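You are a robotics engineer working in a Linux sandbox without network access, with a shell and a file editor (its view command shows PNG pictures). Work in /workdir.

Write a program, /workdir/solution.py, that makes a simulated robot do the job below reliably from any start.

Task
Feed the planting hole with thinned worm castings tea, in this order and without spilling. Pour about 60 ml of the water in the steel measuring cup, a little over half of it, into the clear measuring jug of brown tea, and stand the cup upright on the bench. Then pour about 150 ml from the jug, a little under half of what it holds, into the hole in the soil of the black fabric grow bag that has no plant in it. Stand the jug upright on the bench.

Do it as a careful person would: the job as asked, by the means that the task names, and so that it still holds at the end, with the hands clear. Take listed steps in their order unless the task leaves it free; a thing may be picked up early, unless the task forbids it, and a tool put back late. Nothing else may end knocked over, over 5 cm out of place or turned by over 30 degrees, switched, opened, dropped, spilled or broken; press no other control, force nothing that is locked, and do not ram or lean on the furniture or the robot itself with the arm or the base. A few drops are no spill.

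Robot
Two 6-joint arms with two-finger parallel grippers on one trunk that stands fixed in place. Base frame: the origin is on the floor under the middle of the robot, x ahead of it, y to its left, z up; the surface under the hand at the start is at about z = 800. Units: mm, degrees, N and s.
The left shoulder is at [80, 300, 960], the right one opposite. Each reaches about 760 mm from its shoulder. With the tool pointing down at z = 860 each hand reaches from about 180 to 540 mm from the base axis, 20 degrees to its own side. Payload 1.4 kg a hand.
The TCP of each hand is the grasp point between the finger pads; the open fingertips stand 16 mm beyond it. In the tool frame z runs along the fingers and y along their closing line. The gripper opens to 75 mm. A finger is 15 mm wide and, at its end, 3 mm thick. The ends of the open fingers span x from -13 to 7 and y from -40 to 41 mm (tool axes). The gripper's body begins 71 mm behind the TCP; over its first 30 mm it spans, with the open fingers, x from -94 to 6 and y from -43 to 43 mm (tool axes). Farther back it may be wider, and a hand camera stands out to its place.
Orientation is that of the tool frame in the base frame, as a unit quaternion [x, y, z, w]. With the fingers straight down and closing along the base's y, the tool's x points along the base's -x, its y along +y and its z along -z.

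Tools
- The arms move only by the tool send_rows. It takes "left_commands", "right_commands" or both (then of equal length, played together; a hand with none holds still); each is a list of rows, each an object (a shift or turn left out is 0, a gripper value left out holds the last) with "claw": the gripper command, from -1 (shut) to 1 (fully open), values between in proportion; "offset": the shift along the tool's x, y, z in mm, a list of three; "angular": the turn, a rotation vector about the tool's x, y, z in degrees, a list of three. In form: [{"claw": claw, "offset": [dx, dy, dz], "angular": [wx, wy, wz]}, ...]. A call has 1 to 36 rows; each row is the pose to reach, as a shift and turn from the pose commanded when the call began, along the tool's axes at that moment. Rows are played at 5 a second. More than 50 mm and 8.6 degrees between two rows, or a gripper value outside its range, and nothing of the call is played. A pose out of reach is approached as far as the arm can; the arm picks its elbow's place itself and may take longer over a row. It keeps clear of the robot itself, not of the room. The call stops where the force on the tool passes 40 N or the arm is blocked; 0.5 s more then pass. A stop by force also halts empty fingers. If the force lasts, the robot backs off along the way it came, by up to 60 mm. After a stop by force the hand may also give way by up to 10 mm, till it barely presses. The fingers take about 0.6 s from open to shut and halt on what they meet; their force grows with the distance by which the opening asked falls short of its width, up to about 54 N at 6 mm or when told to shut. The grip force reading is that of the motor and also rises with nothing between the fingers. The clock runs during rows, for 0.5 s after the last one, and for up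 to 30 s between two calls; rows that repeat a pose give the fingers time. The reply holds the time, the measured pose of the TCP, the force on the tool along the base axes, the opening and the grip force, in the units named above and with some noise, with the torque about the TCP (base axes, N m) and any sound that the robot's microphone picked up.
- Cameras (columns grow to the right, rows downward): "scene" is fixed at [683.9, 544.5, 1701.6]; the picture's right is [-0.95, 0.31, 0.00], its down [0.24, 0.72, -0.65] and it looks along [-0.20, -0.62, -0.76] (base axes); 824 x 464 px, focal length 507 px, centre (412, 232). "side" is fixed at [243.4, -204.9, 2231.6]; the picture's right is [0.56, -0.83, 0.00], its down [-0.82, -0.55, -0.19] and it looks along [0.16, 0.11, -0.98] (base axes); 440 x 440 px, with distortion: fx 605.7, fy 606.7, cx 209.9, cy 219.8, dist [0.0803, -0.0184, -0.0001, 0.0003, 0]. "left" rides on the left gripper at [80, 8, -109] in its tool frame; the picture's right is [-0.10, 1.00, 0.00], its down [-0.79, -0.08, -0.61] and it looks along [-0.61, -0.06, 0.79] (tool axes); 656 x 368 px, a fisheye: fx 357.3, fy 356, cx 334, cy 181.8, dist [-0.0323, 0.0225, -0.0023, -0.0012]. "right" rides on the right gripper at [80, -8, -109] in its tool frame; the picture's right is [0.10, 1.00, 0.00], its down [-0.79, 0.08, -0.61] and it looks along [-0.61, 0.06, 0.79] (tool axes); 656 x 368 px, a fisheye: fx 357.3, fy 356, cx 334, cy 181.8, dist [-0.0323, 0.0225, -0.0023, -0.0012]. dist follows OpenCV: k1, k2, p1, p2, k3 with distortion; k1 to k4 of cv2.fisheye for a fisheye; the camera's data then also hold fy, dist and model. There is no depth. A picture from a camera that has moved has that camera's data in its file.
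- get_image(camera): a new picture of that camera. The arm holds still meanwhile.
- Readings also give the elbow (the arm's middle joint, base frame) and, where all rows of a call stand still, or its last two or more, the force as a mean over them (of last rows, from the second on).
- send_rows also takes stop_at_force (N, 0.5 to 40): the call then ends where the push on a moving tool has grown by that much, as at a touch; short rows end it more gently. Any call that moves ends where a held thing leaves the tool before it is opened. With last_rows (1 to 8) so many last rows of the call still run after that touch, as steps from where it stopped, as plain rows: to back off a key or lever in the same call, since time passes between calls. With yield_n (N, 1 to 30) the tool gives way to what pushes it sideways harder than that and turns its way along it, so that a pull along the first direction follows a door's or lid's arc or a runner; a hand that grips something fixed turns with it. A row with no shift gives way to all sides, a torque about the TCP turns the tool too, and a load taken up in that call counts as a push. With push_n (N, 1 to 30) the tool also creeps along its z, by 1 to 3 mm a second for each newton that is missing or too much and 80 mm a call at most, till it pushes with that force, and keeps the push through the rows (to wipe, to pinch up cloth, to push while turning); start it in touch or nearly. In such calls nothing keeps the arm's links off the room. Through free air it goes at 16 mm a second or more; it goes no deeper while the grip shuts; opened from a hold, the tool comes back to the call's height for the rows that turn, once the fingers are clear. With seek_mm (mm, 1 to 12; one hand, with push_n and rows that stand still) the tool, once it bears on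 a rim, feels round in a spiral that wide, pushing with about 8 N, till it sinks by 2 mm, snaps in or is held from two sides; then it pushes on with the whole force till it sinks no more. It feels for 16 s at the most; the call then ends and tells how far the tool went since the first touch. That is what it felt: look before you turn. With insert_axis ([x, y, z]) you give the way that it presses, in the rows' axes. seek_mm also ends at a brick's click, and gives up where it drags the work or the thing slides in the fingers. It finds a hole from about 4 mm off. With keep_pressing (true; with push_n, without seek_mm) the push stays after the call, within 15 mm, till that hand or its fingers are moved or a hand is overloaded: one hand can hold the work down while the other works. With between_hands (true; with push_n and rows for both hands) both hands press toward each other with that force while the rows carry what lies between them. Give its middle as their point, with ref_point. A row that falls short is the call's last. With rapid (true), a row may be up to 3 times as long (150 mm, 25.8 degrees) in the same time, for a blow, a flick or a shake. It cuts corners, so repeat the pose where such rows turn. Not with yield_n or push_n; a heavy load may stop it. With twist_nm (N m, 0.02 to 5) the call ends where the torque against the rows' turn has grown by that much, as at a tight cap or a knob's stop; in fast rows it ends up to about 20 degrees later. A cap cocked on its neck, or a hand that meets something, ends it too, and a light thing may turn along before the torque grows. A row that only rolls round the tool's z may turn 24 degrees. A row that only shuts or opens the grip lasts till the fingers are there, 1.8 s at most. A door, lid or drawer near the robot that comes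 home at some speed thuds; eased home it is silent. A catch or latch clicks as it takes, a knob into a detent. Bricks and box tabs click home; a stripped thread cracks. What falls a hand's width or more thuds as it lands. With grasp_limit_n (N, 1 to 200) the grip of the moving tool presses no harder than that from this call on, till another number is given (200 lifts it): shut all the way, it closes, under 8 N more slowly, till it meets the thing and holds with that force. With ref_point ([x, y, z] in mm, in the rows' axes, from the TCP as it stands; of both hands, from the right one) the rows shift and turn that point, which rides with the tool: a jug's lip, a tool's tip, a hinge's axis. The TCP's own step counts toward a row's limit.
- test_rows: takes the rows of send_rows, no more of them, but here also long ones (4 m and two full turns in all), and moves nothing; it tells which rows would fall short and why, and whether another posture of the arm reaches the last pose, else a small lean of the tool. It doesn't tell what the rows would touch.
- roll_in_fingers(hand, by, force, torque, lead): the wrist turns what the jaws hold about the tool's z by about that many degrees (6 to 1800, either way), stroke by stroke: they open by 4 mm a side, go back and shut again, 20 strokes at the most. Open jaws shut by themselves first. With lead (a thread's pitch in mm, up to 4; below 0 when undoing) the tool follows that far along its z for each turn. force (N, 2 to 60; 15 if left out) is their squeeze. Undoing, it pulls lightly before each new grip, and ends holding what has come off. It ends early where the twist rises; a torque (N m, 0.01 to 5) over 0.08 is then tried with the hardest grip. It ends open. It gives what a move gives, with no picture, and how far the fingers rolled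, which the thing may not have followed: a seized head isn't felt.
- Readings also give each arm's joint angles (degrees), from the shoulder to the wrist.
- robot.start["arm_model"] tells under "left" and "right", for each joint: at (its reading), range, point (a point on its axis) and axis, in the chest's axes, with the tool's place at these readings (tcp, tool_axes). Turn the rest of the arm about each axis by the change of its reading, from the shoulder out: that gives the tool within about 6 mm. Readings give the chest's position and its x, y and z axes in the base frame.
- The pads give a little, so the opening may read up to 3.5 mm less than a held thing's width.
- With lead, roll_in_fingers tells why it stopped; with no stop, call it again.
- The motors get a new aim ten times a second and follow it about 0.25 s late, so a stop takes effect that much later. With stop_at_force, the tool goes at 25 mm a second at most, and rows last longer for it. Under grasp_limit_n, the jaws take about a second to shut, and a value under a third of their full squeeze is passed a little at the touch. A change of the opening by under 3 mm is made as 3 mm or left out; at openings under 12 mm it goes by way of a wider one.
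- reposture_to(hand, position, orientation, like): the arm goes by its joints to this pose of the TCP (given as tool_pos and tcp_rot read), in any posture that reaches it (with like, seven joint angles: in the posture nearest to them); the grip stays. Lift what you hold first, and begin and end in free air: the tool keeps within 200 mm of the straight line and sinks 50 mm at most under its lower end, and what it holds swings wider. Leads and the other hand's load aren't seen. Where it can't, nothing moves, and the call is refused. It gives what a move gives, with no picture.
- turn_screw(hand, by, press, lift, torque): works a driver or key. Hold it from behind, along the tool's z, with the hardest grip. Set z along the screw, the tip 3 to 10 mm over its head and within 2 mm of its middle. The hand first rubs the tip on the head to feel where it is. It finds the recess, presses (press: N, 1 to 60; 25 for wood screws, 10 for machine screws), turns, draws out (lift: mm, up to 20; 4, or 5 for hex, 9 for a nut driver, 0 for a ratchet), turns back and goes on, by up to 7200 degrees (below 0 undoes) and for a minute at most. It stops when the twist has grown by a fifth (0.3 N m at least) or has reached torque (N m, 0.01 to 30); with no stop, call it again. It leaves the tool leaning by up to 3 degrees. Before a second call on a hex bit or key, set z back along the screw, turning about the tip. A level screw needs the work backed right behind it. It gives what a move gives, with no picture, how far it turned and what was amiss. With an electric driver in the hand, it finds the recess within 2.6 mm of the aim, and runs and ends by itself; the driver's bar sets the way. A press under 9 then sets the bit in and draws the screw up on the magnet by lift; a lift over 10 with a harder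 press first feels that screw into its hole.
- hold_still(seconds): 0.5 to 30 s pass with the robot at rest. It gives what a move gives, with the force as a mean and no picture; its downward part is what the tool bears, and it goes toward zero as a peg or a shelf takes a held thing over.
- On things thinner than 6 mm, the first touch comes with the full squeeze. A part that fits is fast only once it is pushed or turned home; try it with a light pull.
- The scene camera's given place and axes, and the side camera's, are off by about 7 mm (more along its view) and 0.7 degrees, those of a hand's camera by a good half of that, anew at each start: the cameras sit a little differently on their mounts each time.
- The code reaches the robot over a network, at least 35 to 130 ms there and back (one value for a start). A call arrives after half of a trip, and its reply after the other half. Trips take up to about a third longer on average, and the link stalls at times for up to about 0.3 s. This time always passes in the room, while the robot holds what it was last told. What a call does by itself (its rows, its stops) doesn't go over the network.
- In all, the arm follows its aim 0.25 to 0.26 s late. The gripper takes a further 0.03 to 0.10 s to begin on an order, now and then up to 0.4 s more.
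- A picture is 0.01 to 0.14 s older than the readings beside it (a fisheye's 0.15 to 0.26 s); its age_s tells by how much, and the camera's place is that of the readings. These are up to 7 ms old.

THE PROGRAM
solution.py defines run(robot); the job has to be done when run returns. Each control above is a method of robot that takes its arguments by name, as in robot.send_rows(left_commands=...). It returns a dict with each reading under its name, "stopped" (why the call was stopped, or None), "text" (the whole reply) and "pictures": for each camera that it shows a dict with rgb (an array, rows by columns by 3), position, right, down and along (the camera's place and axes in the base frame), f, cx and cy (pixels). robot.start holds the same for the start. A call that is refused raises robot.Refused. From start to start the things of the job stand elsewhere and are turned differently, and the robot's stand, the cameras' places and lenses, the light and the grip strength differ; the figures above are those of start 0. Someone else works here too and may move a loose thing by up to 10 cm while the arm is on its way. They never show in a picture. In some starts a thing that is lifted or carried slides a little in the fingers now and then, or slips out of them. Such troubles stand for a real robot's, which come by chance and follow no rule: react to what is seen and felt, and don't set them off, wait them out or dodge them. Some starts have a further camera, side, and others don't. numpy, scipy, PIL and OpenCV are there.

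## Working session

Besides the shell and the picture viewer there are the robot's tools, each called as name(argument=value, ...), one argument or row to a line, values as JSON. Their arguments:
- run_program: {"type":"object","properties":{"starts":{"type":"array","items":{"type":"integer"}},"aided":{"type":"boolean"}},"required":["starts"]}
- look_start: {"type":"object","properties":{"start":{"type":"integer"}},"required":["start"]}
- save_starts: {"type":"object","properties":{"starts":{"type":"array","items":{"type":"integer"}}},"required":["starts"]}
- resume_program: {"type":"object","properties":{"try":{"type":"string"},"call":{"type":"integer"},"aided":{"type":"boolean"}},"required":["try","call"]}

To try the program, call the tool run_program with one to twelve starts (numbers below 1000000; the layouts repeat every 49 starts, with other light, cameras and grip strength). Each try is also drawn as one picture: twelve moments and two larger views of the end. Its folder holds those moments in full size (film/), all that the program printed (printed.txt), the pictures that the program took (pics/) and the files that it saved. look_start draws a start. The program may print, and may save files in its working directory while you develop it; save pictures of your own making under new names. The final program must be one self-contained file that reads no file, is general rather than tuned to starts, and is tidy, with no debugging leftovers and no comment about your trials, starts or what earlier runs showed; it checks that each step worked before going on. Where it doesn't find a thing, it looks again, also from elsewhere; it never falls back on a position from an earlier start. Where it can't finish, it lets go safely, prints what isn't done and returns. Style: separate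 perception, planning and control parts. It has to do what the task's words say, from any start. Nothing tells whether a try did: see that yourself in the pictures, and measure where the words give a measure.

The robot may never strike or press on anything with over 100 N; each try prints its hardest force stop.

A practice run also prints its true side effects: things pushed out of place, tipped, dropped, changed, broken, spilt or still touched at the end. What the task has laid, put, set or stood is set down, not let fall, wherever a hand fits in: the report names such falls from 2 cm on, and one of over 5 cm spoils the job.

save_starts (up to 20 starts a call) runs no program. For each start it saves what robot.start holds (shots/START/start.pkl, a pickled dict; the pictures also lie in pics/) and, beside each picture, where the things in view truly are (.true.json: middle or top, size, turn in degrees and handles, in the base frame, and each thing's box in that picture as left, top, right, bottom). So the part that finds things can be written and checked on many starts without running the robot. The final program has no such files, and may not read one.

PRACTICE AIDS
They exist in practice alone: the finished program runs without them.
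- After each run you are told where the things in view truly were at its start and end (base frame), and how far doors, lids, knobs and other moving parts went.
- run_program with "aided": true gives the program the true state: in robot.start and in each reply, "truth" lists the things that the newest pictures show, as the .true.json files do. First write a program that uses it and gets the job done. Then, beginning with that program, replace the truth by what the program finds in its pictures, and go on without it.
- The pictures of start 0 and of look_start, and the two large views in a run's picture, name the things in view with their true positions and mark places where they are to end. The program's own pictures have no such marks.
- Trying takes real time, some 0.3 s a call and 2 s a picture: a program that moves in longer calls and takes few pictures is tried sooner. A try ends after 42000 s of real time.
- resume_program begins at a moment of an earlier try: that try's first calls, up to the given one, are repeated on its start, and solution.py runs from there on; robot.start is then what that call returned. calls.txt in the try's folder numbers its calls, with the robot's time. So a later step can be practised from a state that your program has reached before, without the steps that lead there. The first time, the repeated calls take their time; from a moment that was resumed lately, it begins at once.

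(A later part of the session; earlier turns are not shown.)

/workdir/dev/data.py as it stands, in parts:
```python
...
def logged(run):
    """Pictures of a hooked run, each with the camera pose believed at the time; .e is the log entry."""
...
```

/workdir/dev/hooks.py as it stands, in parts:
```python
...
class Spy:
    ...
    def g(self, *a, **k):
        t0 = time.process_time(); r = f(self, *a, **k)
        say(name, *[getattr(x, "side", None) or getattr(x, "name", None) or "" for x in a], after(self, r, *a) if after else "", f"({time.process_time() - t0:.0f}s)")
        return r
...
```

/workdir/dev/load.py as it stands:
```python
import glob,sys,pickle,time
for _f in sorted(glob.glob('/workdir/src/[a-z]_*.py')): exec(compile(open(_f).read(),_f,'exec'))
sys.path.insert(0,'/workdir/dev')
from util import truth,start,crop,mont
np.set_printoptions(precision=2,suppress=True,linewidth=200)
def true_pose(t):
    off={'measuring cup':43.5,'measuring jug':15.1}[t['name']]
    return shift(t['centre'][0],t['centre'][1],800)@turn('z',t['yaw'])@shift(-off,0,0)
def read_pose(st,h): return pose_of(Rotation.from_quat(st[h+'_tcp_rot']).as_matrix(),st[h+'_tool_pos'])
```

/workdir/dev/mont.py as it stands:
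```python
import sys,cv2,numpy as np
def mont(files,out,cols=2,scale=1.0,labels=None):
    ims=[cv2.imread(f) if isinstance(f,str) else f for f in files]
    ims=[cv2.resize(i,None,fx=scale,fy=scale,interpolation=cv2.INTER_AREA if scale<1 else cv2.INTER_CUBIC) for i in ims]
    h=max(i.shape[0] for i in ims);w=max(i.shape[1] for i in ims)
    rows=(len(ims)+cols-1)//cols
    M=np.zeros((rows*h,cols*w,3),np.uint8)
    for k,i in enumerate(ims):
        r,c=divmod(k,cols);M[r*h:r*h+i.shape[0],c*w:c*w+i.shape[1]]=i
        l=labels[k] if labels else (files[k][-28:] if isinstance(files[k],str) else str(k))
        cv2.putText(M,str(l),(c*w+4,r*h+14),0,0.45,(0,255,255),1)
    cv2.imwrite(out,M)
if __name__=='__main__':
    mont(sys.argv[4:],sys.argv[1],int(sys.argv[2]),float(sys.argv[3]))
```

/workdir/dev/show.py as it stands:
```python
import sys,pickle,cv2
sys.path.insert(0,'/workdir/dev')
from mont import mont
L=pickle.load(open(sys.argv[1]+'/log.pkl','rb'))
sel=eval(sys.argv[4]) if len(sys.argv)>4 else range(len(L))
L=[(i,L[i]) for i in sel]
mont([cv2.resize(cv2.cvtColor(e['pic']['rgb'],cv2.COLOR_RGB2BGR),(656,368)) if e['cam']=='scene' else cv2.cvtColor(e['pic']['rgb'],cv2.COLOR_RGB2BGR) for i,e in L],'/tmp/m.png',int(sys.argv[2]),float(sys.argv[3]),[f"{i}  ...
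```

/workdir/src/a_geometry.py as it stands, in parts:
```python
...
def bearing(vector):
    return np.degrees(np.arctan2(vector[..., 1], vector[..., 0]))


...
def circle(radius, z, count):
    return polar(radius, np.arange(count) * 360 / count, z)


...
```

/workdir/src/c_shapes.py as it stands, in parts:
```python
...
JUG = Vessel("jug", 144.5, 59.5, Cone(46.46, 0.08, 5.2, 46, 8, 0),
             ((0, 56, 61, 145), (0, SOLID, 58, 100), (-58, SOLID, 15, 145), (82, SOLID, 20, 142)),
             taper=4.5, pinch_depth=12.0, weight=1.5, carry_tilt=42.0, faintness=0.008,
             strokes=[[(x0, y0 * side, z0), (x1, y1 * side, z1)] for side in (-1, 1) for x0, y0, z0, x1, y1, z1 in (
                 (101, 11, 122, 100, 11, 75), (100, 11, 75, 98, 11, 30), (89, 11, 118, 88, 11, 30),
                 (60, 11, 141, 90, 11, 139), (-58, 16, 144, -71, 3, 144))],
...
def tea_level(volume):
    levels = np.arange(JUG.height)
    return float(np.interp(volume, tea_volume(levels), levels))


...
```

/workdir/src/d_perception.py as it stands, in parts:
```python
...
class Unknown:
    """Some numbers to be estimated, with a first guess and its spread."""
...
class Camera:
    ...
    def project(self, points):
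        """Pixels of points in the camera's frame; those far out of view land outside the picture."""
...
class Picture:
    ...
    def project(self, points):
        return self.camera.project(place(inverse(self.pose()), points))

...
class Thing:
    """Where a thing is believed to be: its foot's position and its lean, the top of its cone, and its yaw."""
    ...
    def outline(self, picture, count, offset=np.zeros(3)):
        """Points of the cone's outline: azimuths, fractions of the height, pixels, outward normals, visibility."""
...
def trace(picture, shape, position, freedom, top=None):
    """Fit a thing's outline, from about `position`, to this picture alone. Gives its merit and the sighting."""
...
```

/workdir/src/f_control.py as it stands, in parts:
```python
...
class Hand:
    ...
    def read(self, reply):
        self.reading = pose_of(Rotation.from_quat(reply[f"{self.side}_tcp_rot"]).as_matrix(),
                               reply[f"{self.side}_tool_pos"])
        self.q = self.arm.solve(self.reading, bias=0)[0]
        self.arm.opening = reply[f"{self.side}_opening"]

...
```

run_program(
  starts=[0,1,2,3,4,5],
  aided=true,
)

```text
start 0: the program ran to its end; ended at 60 s after 25 calls; force stops 0; side effects: none; picture: runs/014_start0/film.png
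truly, at the start (base frame, mm): measuring cup middle [426.0, -239.0, 826.0], turned 121.0 degrees; measuring jug middle [655.0, -226.0, 872.0], turned -83.0 degrees; potting bench top [860.0, -90.0, 800.0], turned -90.0 degrees; open grow bag middle [600.0, 171.0, 877.0], turned -90.0 degrees; grow bag rim middle [600.0, 170.0, 993.0]; potting scoop middle [735.0, -570.0, 821.0], turned -28.0 degrees
truly, at the end (base frame, mm): measuring cup middle [426.0, -239.0, 826.0], turned 121.0 degrees; measuring jug middle [655.0, -226.0, 872.0], turned -83.0 degrees; potting bench top [860.0, -90.0, 800.0], turned -90.0 degrees; open grow bag middle [600.0, 171.0, 877.0], turned -90.0 degrees; grow bag rim middle [600.0, 170.0, 993.0]
<run_path>.Trouble: the cup was not found

start 1: the program ran to its end; ended at 420 s after 170 calls; force stops 0; side effects: none; picture: runs/014_start1/film.png
truly, at the start (base frame, mm): measuring cup middle [322.0, -68.0, 826.0], turned 73.0 degrees; measuring jug middle [517.0, -213.0, 872.0], turned 60.0 degrees; potting bench top [760.0, -40.0, 800.0], turned -90.0 degrees; open grow bag middle [500.0, 221.0, 877.0], turned -90.0 degrees; grow bag rim middle [500.0, 220.0, 993.0]; potting scoop middle [635.0, -520.0, 821.0], turned -28.0 degrees
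truly, at the end (base frame, mm): measuring cup middle [329.0, 1.0, 826.0], turned 130.0 degrees; measuring jug middle [447.0, -146.0, 872.0], turned 27.0 degrees; potting bench top [760.0, -40.0, 800.0], turned -90.0 degrees; open grow bag middle [500.0, 220.0, 877.0], turned -90.0 degrees; grow bag rim middle [499.0, 220.0, 993.0]
added 47 ml of water to the tea
poured 146 ml of tea into the hole
  51.2 ** MOVED measuring cup [322.0, -68.0, 826.0] 73.0 -> [321.0, -64.0, 826.0] 83.0 tilt 2 tcp [262.3, 336.2, 1191.5] [291.5, -66.0, 849.1]
 118.9 ** SLID cup [ 9.4 -6.   9.4] [ 1.9  1.8 -0.2] opening 2.8
 193.6 ** MOVED measuring jug [517.0, -213.0, 872.0] 60.0 -> [523.0, -207.0, 876.0] 52.0 tilt 4 tcp [283.4, 31.2, 1059.5] [565.2, -247.7, 931.3]
 203.7 ** SLID jug [ 1.  -8.7 -8. ] [-7.  -1.3  6. ] opening 4.5
 208.1 ** SLID jug [-0.9  9.7  7.9] [ 7.4  0.9 -6.1] opening 4.5
 218.5 ** MOVED measuring jug [448.0, -145.0, 877.0] 32.0 -> [448.0, -139.0, 872.0] 31.0 tilt 0 tcp [263.6, 335.0, 1192.8] [472.5, -195.8, 936.4]

start 2: the program ran to its end; ended at 85 s after 33 calls; force stops 0; side effects: measuring cup is still touched; picture: runs/014_start2/film.png
truly, at the start (base frame, mm): measuring cup middle [413.0, -133.0, 826.0], turned -25.0 degrees; measuring jug middle [586.0, -215.0, 872.0], turned 96.0 degrees; potting bench top [860.0, -90.0, 800.0], turned -90.0 degrees; open grow bag middle [600.0, 171.0, 877.0], turned -90.0 degrees; grow bag rim middle [600.0, 170.0, 993.0]; potting scoop middle [735.0, -570.0, 821.0], turned -28.0 degrees
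truly, at the end (base frame, mm): measuring cup middle [629.0, -267.0, 1015.0], turned -31.0 degrees; measuring jug middle [586.0, -215.0, 872.0], turned 96.0 degrees; potting bench top [860.0, -90.0, 800.0], turned -90.0 degrees; open grow bag middle [600.0, 171.0, 877.0], turned -90.0 degrees; grow bag rim middle [600.0, 170.0, 993.0]; mycorrhizae pouch middle [859.0, -172.0, 854.0], turned -121.0 degrees; pouch top middle [919.0, -207.0, 927.0]; potting scoop middle [735.0, -570.0, 821.0], turned -28.0 degrees
<run_path>.Trouble: the tea's level could not be read

start 3: the program ran to its end; ended at 85 s after 37 calls; force stops 0; side effects: measuring cup is still touched; picture: runs/014_start3/film.png
truly, at the start (base frame, mm): measuring cup middle [370.0, -102.0, 826.0], turned 159.0 degrees; measuring jug middle [575.0, -48.0, 872.0], turned -163.0 degrees; potting bench top [810.0, -40.0, 800.0], turned -90.0 degrees; open grow bag middle [550.0, 221.0, 877.0], turned -90.0 degrees; grow bag rim middle [550.0, 220.0, 993.0]; potting scoop middle [685.0, -520.0, 821.0], turned -28.0 degrees; plant label middle [620.0, -665.0, 801.0], turned -75.0 degrees; mycorrhizae pouch middle [809.0, -122.0, 854.0], turned -121.0 degrees
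truly, at the end (base frame, mm): measuring cup middle [531.0, -24.0, 1013.0], turned 174.0 degrees; measuring jug middle [575.0, -48.0, 872.0], turned -163.0 degrees; potting bench top [810.0, -40.0, 800.0], turned -90.0 degrees; open grow bag middle [550.0, 220.0, 877.0], turned -90.0 degrees; grow bag rim middle [550.0, 220.0, 993.0]; mycorrhizae pouch middle [809.0, -122.0, 854.0], turned -121.0 degrees; pouch top middle [869.0, -157.0, 927.0]; measuring spoon middle [860.0, 6.0, 804.0], turned -25.0 degrees
<run_path>.Trouble: the tea's level could not be read

start 4: the program ran to its end; ended at 415 s after 160 calls; force stops 0; side effects: none; picture: runs/014_start4/film.png
truly, at the start (base frame, mm): measuring cup middle [325.0, -236.0, 826.0], turned -89.0 degrees; measuring jug middle [506.0, -215.0, 872.0], turned 122.0 degrees; potting bench top [760.0, -90.0, 800.0], turned -90.0 degrees; open grow bag middle [500.0, 170.0, 877.0], turned -90.0 degrees; grow bag rim middle [500.0, 170.0, 993.0]; potting scoop middle [635.0, -570.0, 821.0], turned -28.0 degrees
truly, at the end (base frame, mm): measuring cup middle [361.0, -371.0, 826.0], turned -96.0 degrees; measuring jug middle [395.0, -158.0, 872.0], turned 46.0 degrees; potting bench top [760.0, -90.0, 800.0], turned -90.0 degrees; open grow bag middle [500.0, 170.0, 877.0], turned -90.0 degrees; grow bag rim middle [499.0, 170.0, 993.0]
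added 60 ml of water to the tea
poured 156 ml of tea into the hole
  60.5 ** MOVED measuring cup [325.0, -236.0, 826.0] -89.0 -> [332.0, -233.0, 826.0] -85.0 tilt 1 tcp [263.2, 334.9, 1192.0] [294.9, -178.2, 849.8]
 220.9 ** SLID jug [-7.9  1.7  0.8] [-1.4  1.8  0.3] opening 3.6
 285.1 ** MOVED measuring jug [399.0, -176.0, 872.0] 48.0 -> [397.0, -170.0, 874.0] 46.0 tilt 2 tcp [397.4, -117.5, 943.4] [246.8, -264.4, 998.9]
 298.5 ** SLID jug [ 7.6 -2.7 -5.4] [ 1.4  0.5 -0.4] opening 3.0
 337.5 ** SLID jug [-6.1  4.   5.1] [-0.1 -0.7  0. ] opening 2.9
 352.1 ** SLID jug [ 6.7  1.1 -6.9] [ 2.  -2.3 -1.5] opening 2.9

start 5: the program ran to its end; ended at 580 s after 219 calls; force stops 0; side effects: none; picture: runs/014_start5/film.png
truly, at the start (base frame, mm): measuring cup middle [279.0, -125.0, 826.0], turned -110.0 degrees; measuring jug middle [519.0, -157.0, 872.0], turned -98.0 degrees; potting bench top [760.0, -40.0, 800.0], turned -90.0 degrees; open grow bag middle [500.0, 221.0, 877.0], turned -90.0 degrees; potting scoop middle [635.0, -520.0, 821.0], turned -28.0 degrees; grow bag rim middle [500.0, 220.0, 993.0]; mycorrhizae pouch middle [759.0, -122.0, 854.0], turned -121.0 degrees; plant label middle [570.0, -665.0, 801.0], turned -75.0 degrees; pouch top middle [819.0, -157.0, 927.0]
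truly, at the end (base frame, mm): measuring cup middle [306.0, -106.0, 826.0], turned -147.0 degrees; measuring jug middle [454.0, -85.0, 872.0], turned -99.0 degrees; potting bench top [760.0, -40.0, 800.0], turned -90.0 degrees; open grow bag middle [500.0, 220.0, 877.0], turned -90.0 degrees; grow bag rim middle [499.0, 219.0, 993.0]
added 50 ml of water to the tea
poured 145 ml of tea into the hole
 179.5 ** MOVED measuring cup [279.0, -125.0, 826.0] -110.0 -> [278.0, -119.0, 826.0] -117.0 tilt 1 tcp [166.5, -23.1, 1116.5] [320.9, -98.7, 854.5]
 200.4 ** SLID cup [ 2.  10.   0.2] [0.4 0.6 0.2] opening 4.9
 424.1 ** SLID jug [0.  7.2 6.1] [ 4.6  5.5 -2.7] opening 5.1
 428.3 ** SLID jug [-1.2 -5.9 -5.7] [-4.1 -5.1  2.3] opening 5.1
 452.6 ** SLID jug [0.  4.3 6.6] [ 2.8  4.8 -2.2] opening 5.1
 454.0 ** SLID jug [-0.7 -6.8 -4.7] [-3.9 -4.7  2.6] opening 5.1
```

```bash
cd /workdir; for s in 0 2 3; do echo == $s; grep -v "orient" runs/014_start$s/trace.txt | grep -v '^ *File\|^    [a-zA-Z~]' | sed -n '1,40p' | cut -c1-150 | grep -v " bag \[" ; done; python3 dev/show.py runs/014_start0 3 0.66
```

```text
== 0
   0.0   pic 0 scene bag NEW [593.3 177.2] yaw 0 top 231.5 n1 strain 1 TRUE [600. 171. 800.] yaw -90.0 tilt 0
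   0.0   pic 0 scene jug NEW [ 638.8 -193.3] yaw 0 top 45.3 n1 strain 0 TRUE [ 653.3 -211.2  799.7] yaw -83.0 tilt 0
   0.0   pic 1 side jug [ 641.2 -210.3] yaw 0 top 50.4 n2 strain 11 TRUE [ 653.3 -211.2  799.7] yaw -83.0 tilt 0
  13.9   pic 2 scene jug [ 640.5 -209.8] yaw 0 top 49.4 n3 strain 12 TRUE [ 653.3 -211.2  799.7] yaw -83.0 tilt 0
  13.9   pic 3 side jug [ 639.8 -205.7] yaw 0 top 48.5 n4 strain 14 TRUE [ 653.3 -211.2  799.7] yaw -83.0 tilt 0
  20.5   pic 4 right jug [ 653.5 -200.9] yaw 0 top 45.0 n5 strain 27 TRUE [ 653.3 -211.2  799.7] yaw -83.0 tilt 0
  20.5   pic 4 right cup MISS
  28.6   pic 5 right jug [ 655.5 -199.3] yaw 0 top 44.6 n6 strain 30 TRUE [ 653.3 -211.2  799.7] yaw -83.0 tilt 0
  28.6   pic 5 right cup MISS
  34.6   pic 6 right jug [ 656.9 -199. ] yaw 0 top 44.6 n7 strain 31 TRUE [ 653.3 -211.2  799.7] yaw -83.0 tilt 0
  34.6   pic 6 right cup MISS
  39.9   pic 7 right jug MISS
  39.9   pic 7 right cup MISS
  45.9   pic 8 right jug MISS
  45.9   pic 8 right cup MISS
  60.1   pic 9 right jug MISS
  60.1   pic 9 right cup MISS
  60.1 Traceback (most recent call last):
         ~~~~^^^^^^^^^^^^
                                              ~~~^^^^^^
<run_path>.Trouble: the cup was not found
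== 2
   0.0   pic 0 scene bag NEW [618.9 147.6] yaw 0 top 231.3 n1 strain 0 TRUE [600. 171. 800.] yaw -90.0 tilt 0
   0.0   pic 0 scene jug NEW [ 604.2 -233.4] yaw 0 top 44.2 n1 strain 0 TRUE [ 587.5 -229.9  799.7] yaw 96.0 tilt 0
   0.0   pic 1 side jug [ 597.9 -229.6] yaw 0 top 45.3 n2 strain 3 TRUE [ 587.5 -229.9  799.7] yaw 96.0 tilt 0
  13.5   pic 2 scene jug [ 597.4 -229.5] yaw 0 top 45.2 n3 strain 4 TRUE [ 587.5 -229.9  799.7] yaw 96.0 tilt 0
  13.5   pic 3 side jug [ 597.2 -228.5] yaw 0 top 44.9 n4 strain 6 TRUE [ 587.5 -229.9  799.7] yaw 96.0 tilt 0
  19.8   pic 4 right jug [ 597.5 -228.3] yaw 0 top 44.9 n5 strain 7 TRUE [ 587.5 -229.9  799.7] yaw 96.0 tilt 0
  19.8   pic 4 right cup NEW [ 389.7 -111.5] yaw 0 top 52.0 n1 strain 8 TRUE [ 373.3 -114.8  800.3] yaw -25.0 tilt 0
  33.3   pic 5 right cup [ 387.6 -113. ] yaw -26 top 52.0 n2 strain 9 TRUE [ 373.3 -114.8  800.3] yaw -25.0 tilt 0
  49.6 grip  right 42.0 TRUE [ 373.3 -114.8  800.3] yaw -25.0 tilt 0 TRUE [ 587.5 -229.9  799.7] yaw 96.0 tilt 0 (0s)
  53.9   pic 6 right cup [ 385.8 -112.8] yaw -24 top 52.0 n3 strain 10 TRUE [ 373.3 -114.8  800.3] yaw -25.0 tilt 0
  61.2 grip  right 5.4 TRUE [ 376.2 -115.2  800.2] yaw -27.0 tilt 0 TRUE [ 587.5 -229.9  799.7] yaw 96.0 tilt 0 (0s)
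  65.8 take right cup   grip az -50 lean 45 q [ 26.   -2.1 136.    2.8   5.7   8.9] ERR(true-believed) top [-9.2 -2.8  1.2] rot [ 0.   0.2 -2.1] tilt 
  76.2 gauge      pic 7 merit 0.24 310.8 ml [ 624.7 -281.9  793.5    0.2   -0.7] (0s)
  79.0 gauge      pic 8 merit 0.40 394.8 ml [ 625.  -281.8  792.9    0.4   -0.8] (0s)
  81.7 gauge      pic 9 merit 0.27 303.5 ml [ 625.  -282.3  793.3    0.1   -0.8] (0s)
  84.5 Traceback (most recent call last):
         ~~~~^^^^^^^^^^^^
                                              ~~~^^^^^^
                   ~~~~~~~~~~~~~^^
                    ~~~~~~~~~~~~~~~^^^^^^^^^^^^^^^^^^^^^^^^^^^^^^^^^^^^^^^^^^^^^^^^^^^^^^^^^^^^^^^
<run_path>.Trouble: the tea's level could not be read
== 3
   0.0   pic 0 scene bag NEW [558.4 205.2] yaw 0 top 231.1 n1 strain 1 TRUE [550. 221. 800.] yaw -90.0 tilt 0
   0.0   pic 0 scene jug NEW [588.6 -43.6] yaw 0 top 46.5 n1 strain 0 TRUE [589.3 -43.6 799.7] yaw -163.0 tilt 0
   0.0   pic 1 side jug MISS
  13.7   pic 2 scene jug [579.5 -44.2] yaw 0 top 46.2 n2 strain 4 TRUE [589.3 -43.6 799.7] yaw -163.0 tilt 0
  13.7   pic 3 side jug MISS
  20.5   pic 4 right jug [579.4 -44.1] yaw 0 top 45.5 n3 strain 7 TRUE [589.3 -43.6 799.7] yaw -163.0 tilt 0
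  20.5   pic 4 right cup NEW [ 401.3 -116.6] yaw 0 top 52.0 n1 strain 7 TRUE [ 410.7 -117.5  800.2] yaw 159.0 tilt 0
  32.9   pic 5 right cup [ 402.  -116.1] yaw -118 top 52.0 n2 strain 7 TRUE [ 410.7 -117.5  800.2] yaw 159.0 tilt 0
  38.3   pic 6 right cup [ 399.6 -117.6] yaw 160 top 52.0 n3 strain 9 TRUE [ 410.7 -117.5  800.2] yaw 159.0 tilt 0
  41.6   pic 7 right jug [574.4 -47.7] yaw 138 top 45.2 n4 strain 12 TRUE [589.3 -43.6 799.7] yaw -163.0 tilt 0
  49.7 grip  right 42.0 TRUE [ 410.7 -117.5  800.2] yaw 159.0 tilt 0 TRUE [589.3 -43.6 799.7] yaw -163.0 tilt 0 (0s)
  54.1   pic 8 right cup [ 396.7 -117.8] yaw 160 top 52.0 n4 strain 15 TRUE [ 410.7 -117.5  800.2] yaw 159.0 tilt 0
  62.0 grip  right 5.2 TRUE [ 413.9 -116.2  800.3] yaw 164.0 tilt 0 TRUE [589.3 -43.6 799.7] yaw -163.0 tilt 0 (0s)
  66.6 take right cup   grip az -50 lean 45 q [ 39.2   4.4 128.    1.4  15.2  11.6] ERR(true-believed) top [15.9  1.9 -0.2] rot [ 1.  -0.8  4.3] tilt 
  77.1 gauge      pic 9 merit 0.00 276.4 ml [572.4 -47.9 800.    0.    0. ] (0s)
  79.8 gauge      pic 10 merit 0.00 276.4 ml [572.4 -47.9 800.    0.    0. ] (0s)
  82.5 gauge      pic 11 merit 0.00 257.7 ml [562.8 -46.6 806.8  -0.3   0.5] (0s)
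  85.3 Traceback (most recent call last):
         ~~~~^^^^^^^^^^^^
                                              ~~~^^^^^^
                   ~~~~~~~~~~~~~^^
                    ~~~~~~~~~~~~~~~^^^^^^^^^^^^^^^^^^^^^^^^^^^^^^^^^^^^^^^^^^^^^^^^^^^^^^^^^^^^^^^
<run_path>.Trouble: the tea's level could not be read
```

View /tmp/m.png

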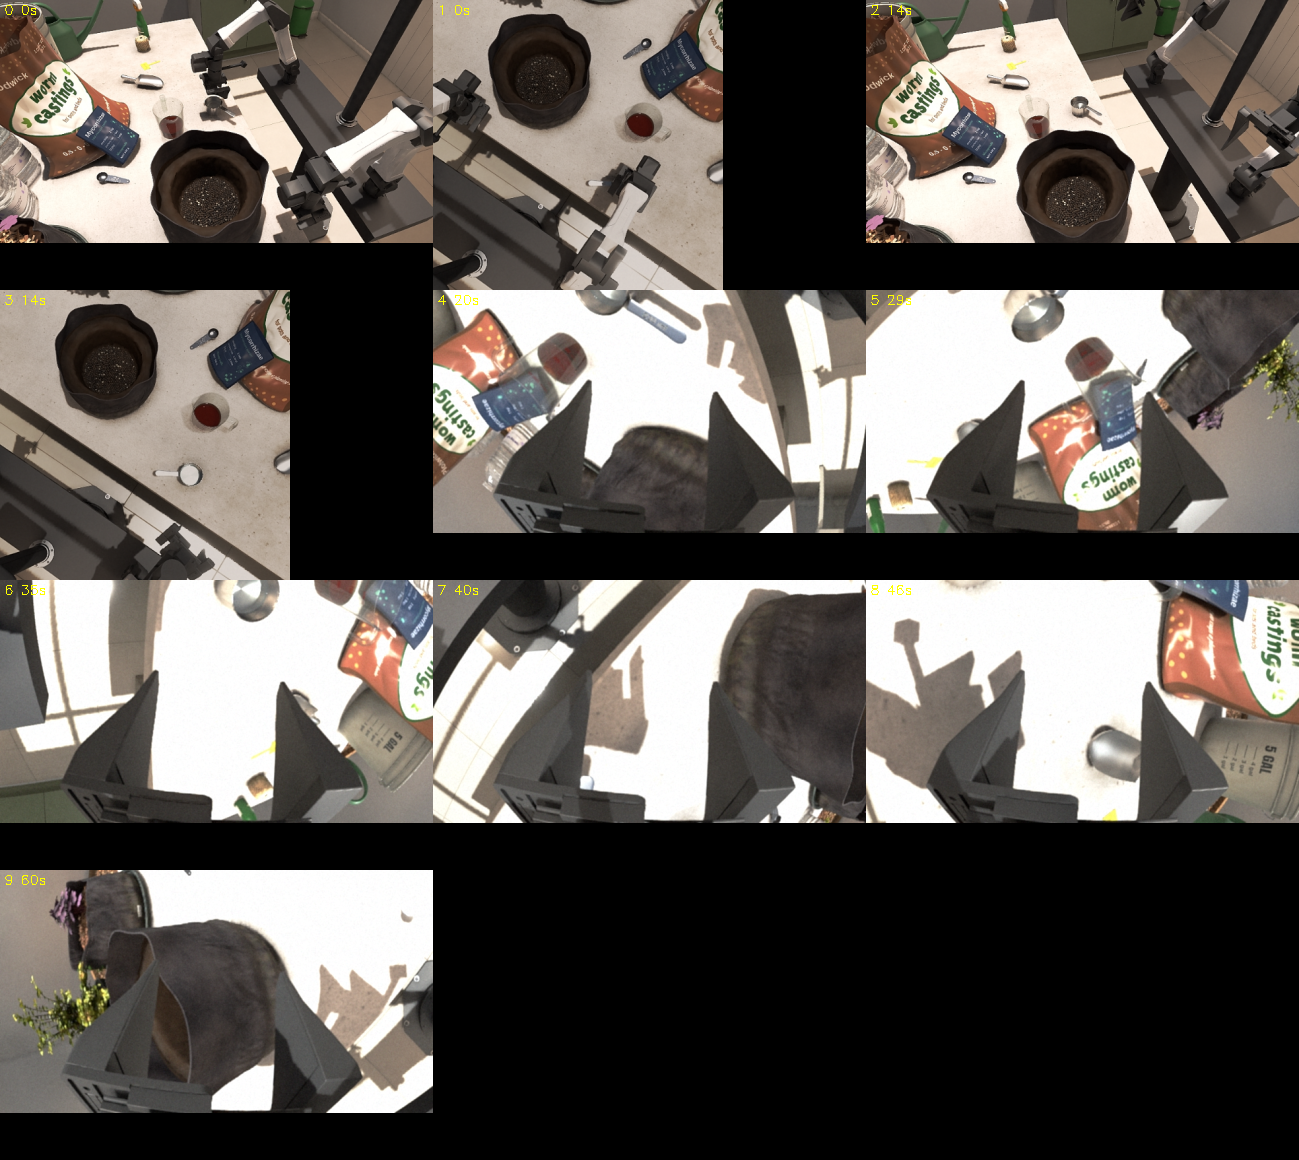

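```bash
cd /workdir; for s in 1 4 5; do echo == $s; grep "gauge\|cup [0-9]\|pour\|take\|set_down\|\*\*\| jug [0-9]" runs/014_start$s/trace.txt | sed 's/ERR(true-believed)/ERR/; s/Pour(lip=array(.*spot=/spot/' | cut -c1-140 | grep -v "gauge.*merit 0.[6-9]"; done
```

```text
== 1
  19.0 orient cup 74 margin 0.40 (0s)
  19.0 orient cup 74 margin 0.40 (0s)
  19.0 orient cup 74 margin 0.40 (0s)
  19.0 orient cup 74 margin 0.40 (0s)
  25.2 orient cup 74 margin 0.40 (0s)
  25.2 orient cup 74 margin 0.40 (0s)
  25.2 orient cup 74 margin 0.40 (0s)
  32.8 orient cup 74 margin 0.83 (0s)
  32.8 orient jug 58 margin 0.66 (0s)
  51.2 ** MOVED measuring cup [322.0, -68.0, 826.0] 73.0 -> [321.0, -64.0, 826.0] 83.0 tilt 2 tcp [262.3, 336.2, 1191.5] [291.5, -66.0, 849.
  55.9 take right cup   grip az 50 lean 20 q [ 47.7   5.6 117.4  36.5   8.1  13.5] ERR top [12.8 -1.1  2.3] rot [-1.9  0.7  9.1] tilt 2 (1s)
  77.9 cup 28 27.9 -5.8 ERR top [10.7 -2.2 -2.1] rot [-4.2 -1.2  7.7] tilt 25
  82.9 cup 34.0 34.0 -6.7 ERR top [11.9 -2.6 -2.1] rot [-4.  -1.3  8.4] tilt 32
  87.8 cup 40.0 39.6 3.4 ERR top [11.3 -2.1 -0.9] rot [-3.8 -1.2  8.2] tilt 37
  92.7 cup 46.0 45.9 23.6 ERR top [12.3 -2.6 -0.9] rot [-4.9 -3.2  7.4] tilt 44
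  97.7 gauge      pic 12 merit 0.59 350.2 ml [ 499.6 -219.1  796.9   -0.1   -0.1] (0s)
  97.7 cup 52.0 52.0 58.6 ERR top [12.2 -2.8  0.2] rot [-5.  -3.4  6.5] tilt 50
 118.9 ** SLID cup [ 9.4 -6.   9.4] [ 1.9  1.8 -0.2] opening 2.8
 137.4 set_down right  [346.1 -30. ] yaw 120 (0s)
 148.2 orient cup 120 margin 2.80 (0s)
 161.4 orient jug 58 margin 0.72 (0s)
 193.6 ** MOVED measuring jug [517.0, -213.0, 872.0] 60.0 -> [523.0, -207.0, 876.0] 52.0 tilt 4 tcp [283.4, 31.2, 1059.5] [565.2, -247.7, 93
 198.3 take right jug   grip az -90 lean 45 q [ -2.8  38.1  57.9  59.1 -37.9 -49.3] ERR top [12.4 -6.3  2.7] rot [ 4.8  3.  -7.8] tilt 5 (1s
 203.7 ** SLID jug [ 1.  -8.7 -8. ] [-7.  -1.3  6. ] opening 4.5
 208.1 ** SLID jug [-0.9  9.7  7.9] [ 7.4  0.9 -6.1] opening 4.5
 218.5 ** MOVED measuring jug [448.0, -145.0, 877.0] 32.0 -> [448.0, -139.0, 872.0] 31.0 tilt 0 tcp [263.6, 335.0, 1192.8] [472.5, -195.8, 9
 220.4 set_down right  [ 426.6 -150. ] yaw 40 (0s)
 237.0 orient jug 40 margin 2.75 (0s)
 272.9 ** MOVED measuring jug [448.0, -139.0, 872.0] 31.0 -> [442.0, -142.0, 875.0] 23.0 tilt 3 tcp [435.4, -81.3, 924.1] [298.7, -221.5, 10
 277.6 take left jug   grip az 45 lean 33 q [-48.3  48.6  40.2  65.2 -18.5 -41.9] ERR top [ 3.6 -9.3 -2.8] rot [  0.8   2.5 -17. ] tilt 3 (1
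 280.3 jug 340.8 339.6 spotarray([ 498.5,  236.8, 1065. ]), heading=np.int64(240), dip=0.0) [ 40.7  40.7 132.5] ERR top [ 3.6 -9.3 -2.9] rot
 286.0 ** SLID jug [-0.8 -2.2 -3. ] [-4.   2.8  2. ] opening 4.8
 312.3 pouring 63.8 64.3 64.3 ERR top [-6.3 -7.9  4.5] rot [ 5.2 13.8 -8.3] tilt 62
 326.2 ** SLID jug [ 2.1 -2.2  8. ] [-0.2 -0.9  0.8] opening 4.2
 334.4 poured 71.4 7.4 ERR top [ 1.4 -4.3 -4. ] rot [ -3.3   0.2 -14.9] tilt 3
 340.2 ** SLID jug [-0.6  2.3 -7.6] [-0.5  1.3 -0.2] opening 4.2
 368.0 pouring 68.3 68.2 68.2 ERR top [-8.9 -5.9  2.8] rot [ 4.3 11.3 -7.5] tilt 66
 371.6 ** SLID jug [-2.9  6.5  3.4] [-0.7  0.3  0.1] opening 4.2
 382.3 ** SLID jug [ 2.1 -2.6 17. ] [1.1 0.5 0.7] opening 3.1
 383.7 ** SLID jug [ 2.5  9.7 -7. ] [ 6.2 -3.8 -2.4] opening 3.1
 385.1 ** SLID jug [-0.3 -9.3  7.9] [-5.4  3.9  2.7] opening 3.1
 390.5 ** SLID jug [ 0.7  7.4 -5.8] [ 4.7 -3.1 -1.7] opening 3.1
 390.5 poured 145.9 7.5 ERR top [  5.2 -11.3 -15.4] rot [  2.8  -0.1 -11.3] tilt 3
 394.1 ** SLID jug [ 1.1 -9.   5.9] [-4.2  3.9  2.1] opening 3.1
 410.8 set_down left  [ 427.3 -144.7] yaw 40 (0s)
== 4
  39.2 orient jug 118 margin 1.43 (0s)
  60.5 ** MOVED measuring cup [325.0, -236.0, 826.0] -89.0 -> [332.0, -233.0, 826.0] -85.0 tilt 1 tcp [263.2, 334.9, 1192.0] [294.9, -178.2,
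  65.2 take right cup   grip az -110 lean 45 q [ 12.4 -20.5 145.5  24.7 -35.1 -49.2] ERR top [5.  0.1 1.1] rot [2.  1.2 4.8] tilt 2 (1s)
  90.8 cup 28 27.9 -3.7 ERR top [ 7.  -1.6 -2.9] rot [ 1.7 -4.5  3.3] tilt 29
  95.7 cup 34.0 34.0 -2.6 ERR top [ 7.2 -1.6 -2.2] rot [ 1.7 -4.9  2.8] tilt 35
 100.8 cup 40.0 40.1 14.5 ERR top [ 7.4 -2.8 -1.6] rot [ 1.8 -5.3  1.5] tilt 41
 105.8 cup 46.0 46.1 34.3 ERR top [ 7.  -2.6 -1.5] rot [ 1.7 -5.6  1.4] tilt 47
 110.7 cup 52.0 52.0 45.8 ERR top [ 7.4 -2.1 -1.5] rot [ 1.8 -5.7  0.1] tilt 53
 115.4 cup 56.1 55.8 73.6 ERR top [ 7.7 -2.4 -0.2] rot [ 2.2 -6.2  0. ] tilt 57
 153.6 set_down right  [ 359.2 -330. ] yaw -100 (0s)
 171.6 orient jug 118 margin 1.56 (0s)
 208.1 take right jug   grip az 45 lean 20 q [ 12.6  23.1  76.4  67.4 -14.2 -59. ] ERR top [5.  1.7 2.5] rot [-1.7 -1.4  8. ] tilt 2 (1s)
 220.9 ** SLID jug [-7.9  1.7  0.8] [-1.4  1.8  0.3] opening 3.6
 235.6 set_down right  [ 379.7 -180. ] yaw 40 (0s)
 252.7 orient jug 38 margin 2.77 (0s)
 285.1 ** MOVED measuring jug [399.0, -176.0, 872.0] 48.0 -> [397.0, -170.0, 874.0] 46.0 tilt 2 tcp [397.4, -117.5, 943.4] [246.8, -264.4, 9
 289.8 take left jug   grip az 45 lean 33 q [-54.7  50.   33.2  71.7 -22.6 -44.1] ERR top [ 1.7 13.6 -7.3] rot [-0.5  1.   7.8] tilt 1 (1s)
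 292.5 jug 356.0 346.1 spotarray([ 478.6,  187.4, 1065. ]), heading=np.int64(225), dip=0.0) [ 40.7  40.7 132.5] ERR top [ 1.2 13.4 -6.8] rot
 298.5 ** SLID jug [ 7.6 -2.7 -5.4] [ 1.4  0.5 -0.4] opening 3.0
 323.1 pouring 63.0 63.6 63.5 ERR top [-0.9 18.8  4.1] rot [-5.  -4.   3.6] tilt 63
 337.5 ** SLID jug [-6.1  4.   5.1] [-0.1 -0.7  0. ] opening 2.9
 346.1 poured 131.0 4.4 ERR top [-1.7 14.8 -6.7] rot [-2.1 -1.1  7.8] tilt 2
 352.1 ** SLID jug [ 6.7  1.1 -6.9] [ 2.  -2.3 -1.5] opening 2.9
 357.8 ** SLID jug [-4.3 -3.8  4.4] [-1.2  0.7  0.7] opening 2.9
 371.9 pouring 64.5 64.6 64.4 ERR top [-0.6 19.4  3.3] rot [-5.4 -4.7  2.8] tilt 64
 386.4 ** SLID jug [-5.7  4.3  3.9] [ 0.4 -1.1 -0. ] opening 2.9
 389.1 poured 155.5 4.0 ERR top [ 2.7 13.  -5.6] rot [0.4 1.5 8.1] tilt 2
 406.5 set_down left  [ 385.8 -183.6] yaw 38 (1s)
== 5
 179.5 ** MOVED measuring cup [279.0, -125.0, 826.0] -110.0 -> [278.0, -119.0, 826.0] -117.0 tilt 1 tcp [166.5, -23.1, 1116.5] [320.9, -98.7
 184.1 take right cup   grip az 70 lean 33 q [ 32.1  -4.6 129.7  21.8 -13.8 -11.8] ERR top [16.3  8.4  4.1] rot [ 1.5 -0.7 -7.1] tilt 2 (8s)
 200.4 ** SLID cup [ 2.  10.   0.2] [0.4 0.6 0.2] opening 4.9
 207.7 cup 28 27.8 0.0 ERR top [12.3 11.   1.1] rot [ 1.2 -4.7 -4.5] tilt 29
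 212.6 cup 34.0 34.0 -0.9 ERR top [12.8 11.9  1.3] rot [ 1.3 -5.4 -3.8] tilt 36
 217.5 cup 40.0 40.1 17.3 ERR top [13.6 12.1  1. ] rot [ 1.4 -5.8 -3.2] tilt 42
 222.4 cup 46.0 45.9 53.3 ERR top [14.  11.9  2.2] rot [ 1.5 -6.7 -2.5] tilt 48
 226.3 gauge      pic 25 merit 0.58 349.7 ml [ 509.5 -145.7  797.9   -0.    -0.1] (0s)
 226.3 cup 47.9 47.9 59.5 ERR top [13.3 12.5  2.5] rot [ 1.8 -6.6 -2.4] tilt 50
 259.5 set_down right  [324.3 -90. ] yaw -140 (0s)
 318.7 take right jug   grip az -90 lean 33 q [ 15.4  22.2  78.2  61.1 -31.  -62.8] ERR top [ 9.2 10.3  0.9] rot [ 0.9  0.2 -0.1] tilt 1 (2s
 341.4 set_down right  [464.8 -90. ] yaw -100 (0s)
 403.3 take left jug   grip az -45 lean 33 q [-49.6  44.6  43.6  57.7  -0.1   5.6] ERR top [9.3 6.7 0.4] rot [ 0.8 -0.1  0.1] tilt 1 (1s)
 407.5 jug 336.0 323.9 spotarray([ 495.1,  186.2, 1065. ]), heading=np.int64(120), dip=0.0) [ 40.7 -40.7 132.5] ERR top [9.  6.6 0.6] rot [ 
 424.1 ** SLID jug [0.  7.2 6.1] [ 4.6  5.5 -2.7] opening 5.1
 428.3 ** SLID jug [-1.2 -5.9 -5.7] [-4.1 -5.1  2.3] opening 5.1
 439.7 pouring 64.0 65.5 64.1 ERR top [0.6 8.4 4.7] rot [ 4.   3.8 -2.4] tilt 59
 452.6 ** SLID jug [0.  4.3 6.6] [ 2.8  4.8 -2.2] opening 5.1
 454.0 ** SLID jug [-0.7 -6.8 -4.7] [-3.9 -4.7  2.6] opening 5.1
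 460.8 gauge      pic 35 merit 0.52 322.7 ml [463.3 -73.8 831.2   0.    0. ] (0s)
 460.8 poured 1.1 10.3 ERR top [6.3 5.2 1.3] rot [5.7 1.7 1. ] tilt 6
 476.6 ** SLID jug [0.6 6.7 5.6] [ 4.3  5.2 -3.3] opening 5.1
 478.0 ** SLID jug [-0.6 -6.6 -5.1] [-3.9 -4.7  2.6] opening 5.1
 493.4 pouring 71.4 72.2 72.5 ERR top [-0.4  7.6  5.6] rot [ 4.3  2.9 -1.5] tilt 67
 509.7 poured 113.9 13.2 ERR top [1.9 6.  2.3] rot [ 5.  -2.8  0.7] tilt 6
 536.6 pouring 74.4 74.1 74.4 ERR top [-1.   8.1  6.4] rot [ 5.   3.  -1.6] tilt 69
 553.1 poured 144.9 13.5 ERR top [7.1 5.2 1.8] rot [6.1 1.6 0.6] tilt 6
 554.7 ** SLID jug [-0.1  4.9  3.6] [ 3.   4.1 -1.7] opening 4.9
 568.4 ** MOVED measuring jug [458.0, -90.0, 876.0] -101.0 -> [454.0, -85.0, 872.0] -99.0 tilt 0 tcp [414.3, -112.0, 940.9] [245.7, -295.6, 
 570.2 set_down left  [457.7 -90.3] yaw -102 (0s)
```

```bash
cd /workdir; grep gauge runs/014_start4/trace.txt | cut -c1-100 | head -9; python3 - <<'E'
exec(open('/workdir/dev/data.py').read())
import re
ims=[]
for s in (4,5):
    P=logged(f'runs/014_start{s}')
    G=[(int(m[1]),float(m[2]),np.array(m[3].split(),float)) for m in re.finditer(r'gauge +pic (\d+) merit \S+ (\S+) ml \[(.*?)\]',open(f'runs/014_start{s}/trace.txt').read())]
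    n=[i for i,g in enumerate(G) if g[2][2]<815][-1]
    for i,v,st in [G[0]]+G[n-2:n+1]:
        p=P[i];t=Thing(JUG,st,top=Unknown([tea_level(v)],1));_,_,px,nn,vis=t.outline(p,72);c=px.mean(0)
        up=p.project(np.array([st[:3],st[:3]+[0,0,50]]));rot=bearing(up[1]-up[0])+90
        M=cv2.getRotationMatrix2D(tuple(c),rot,3);M[:,2]+=[180-c[0],190-c[1]]
        im=cv2.warpAffine(cv2.cvtColor(p.e['pic']['rgb'],cv2.COLOR_RGB2BGR),M,(360,340),flags=cv2.INTER_CUBIC)
        for a in px[::3]@M[:,:2].T+M[:,2]: cv2.circle(im,tuple(a.round().astype(int).tolist()),1,(0,255,0),-1)
        cv2.putText(im,f'{v:.0f}',(5,330),0,.7,(255,0,0),2);ims.append(im)
mont(ims,'/tmp/m.png',4,1)
E
```

```text
  83.3 gauge      pic 8 merit 0.86 290.3 ml [ 521.2 -194.1  801.6    0.     0.1] (0s)
  90.8 gauge      pic 9 merit 0.82 286.6 ml [ 521.2 -194.1  801.6    0.     0.1] (0s)
  95.7 gauge      pic 10 merit 0.78 287.7 ml [ 521.2 -194.1  801.6    0.     0.1] (0s)
 100.8 gauge      pic 11 merit 0.81 304.9 ml [ 521.2 -194.1  801.6    0.     0.1] (0s)
 105.8 gauge      pic 12 merit 0.85 324.7 ml [ 521.2 -194.1  801.6    0.     0.1] (0s)
 110.7 gauge      pic 13 merit 0.73 336.1 ml [ 521.2 -194.1  801.6    0.     0.1] (0s)
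 115.4 gauge      pic 14 merit 0.69 363.9 ml [ 521.2 -194.1  801.6    0.     0.1] (0s)
 122.4 gauge      pic 15 merit 0.84 350.5 ml [ 521.2 -194.1  801.6    0.     0.1] (0s)
 292.5 gauge      pic 23 merit 0.88 346.1 ml [ 377.5 -170.5  841.5    0.     0. ] (0s)
```

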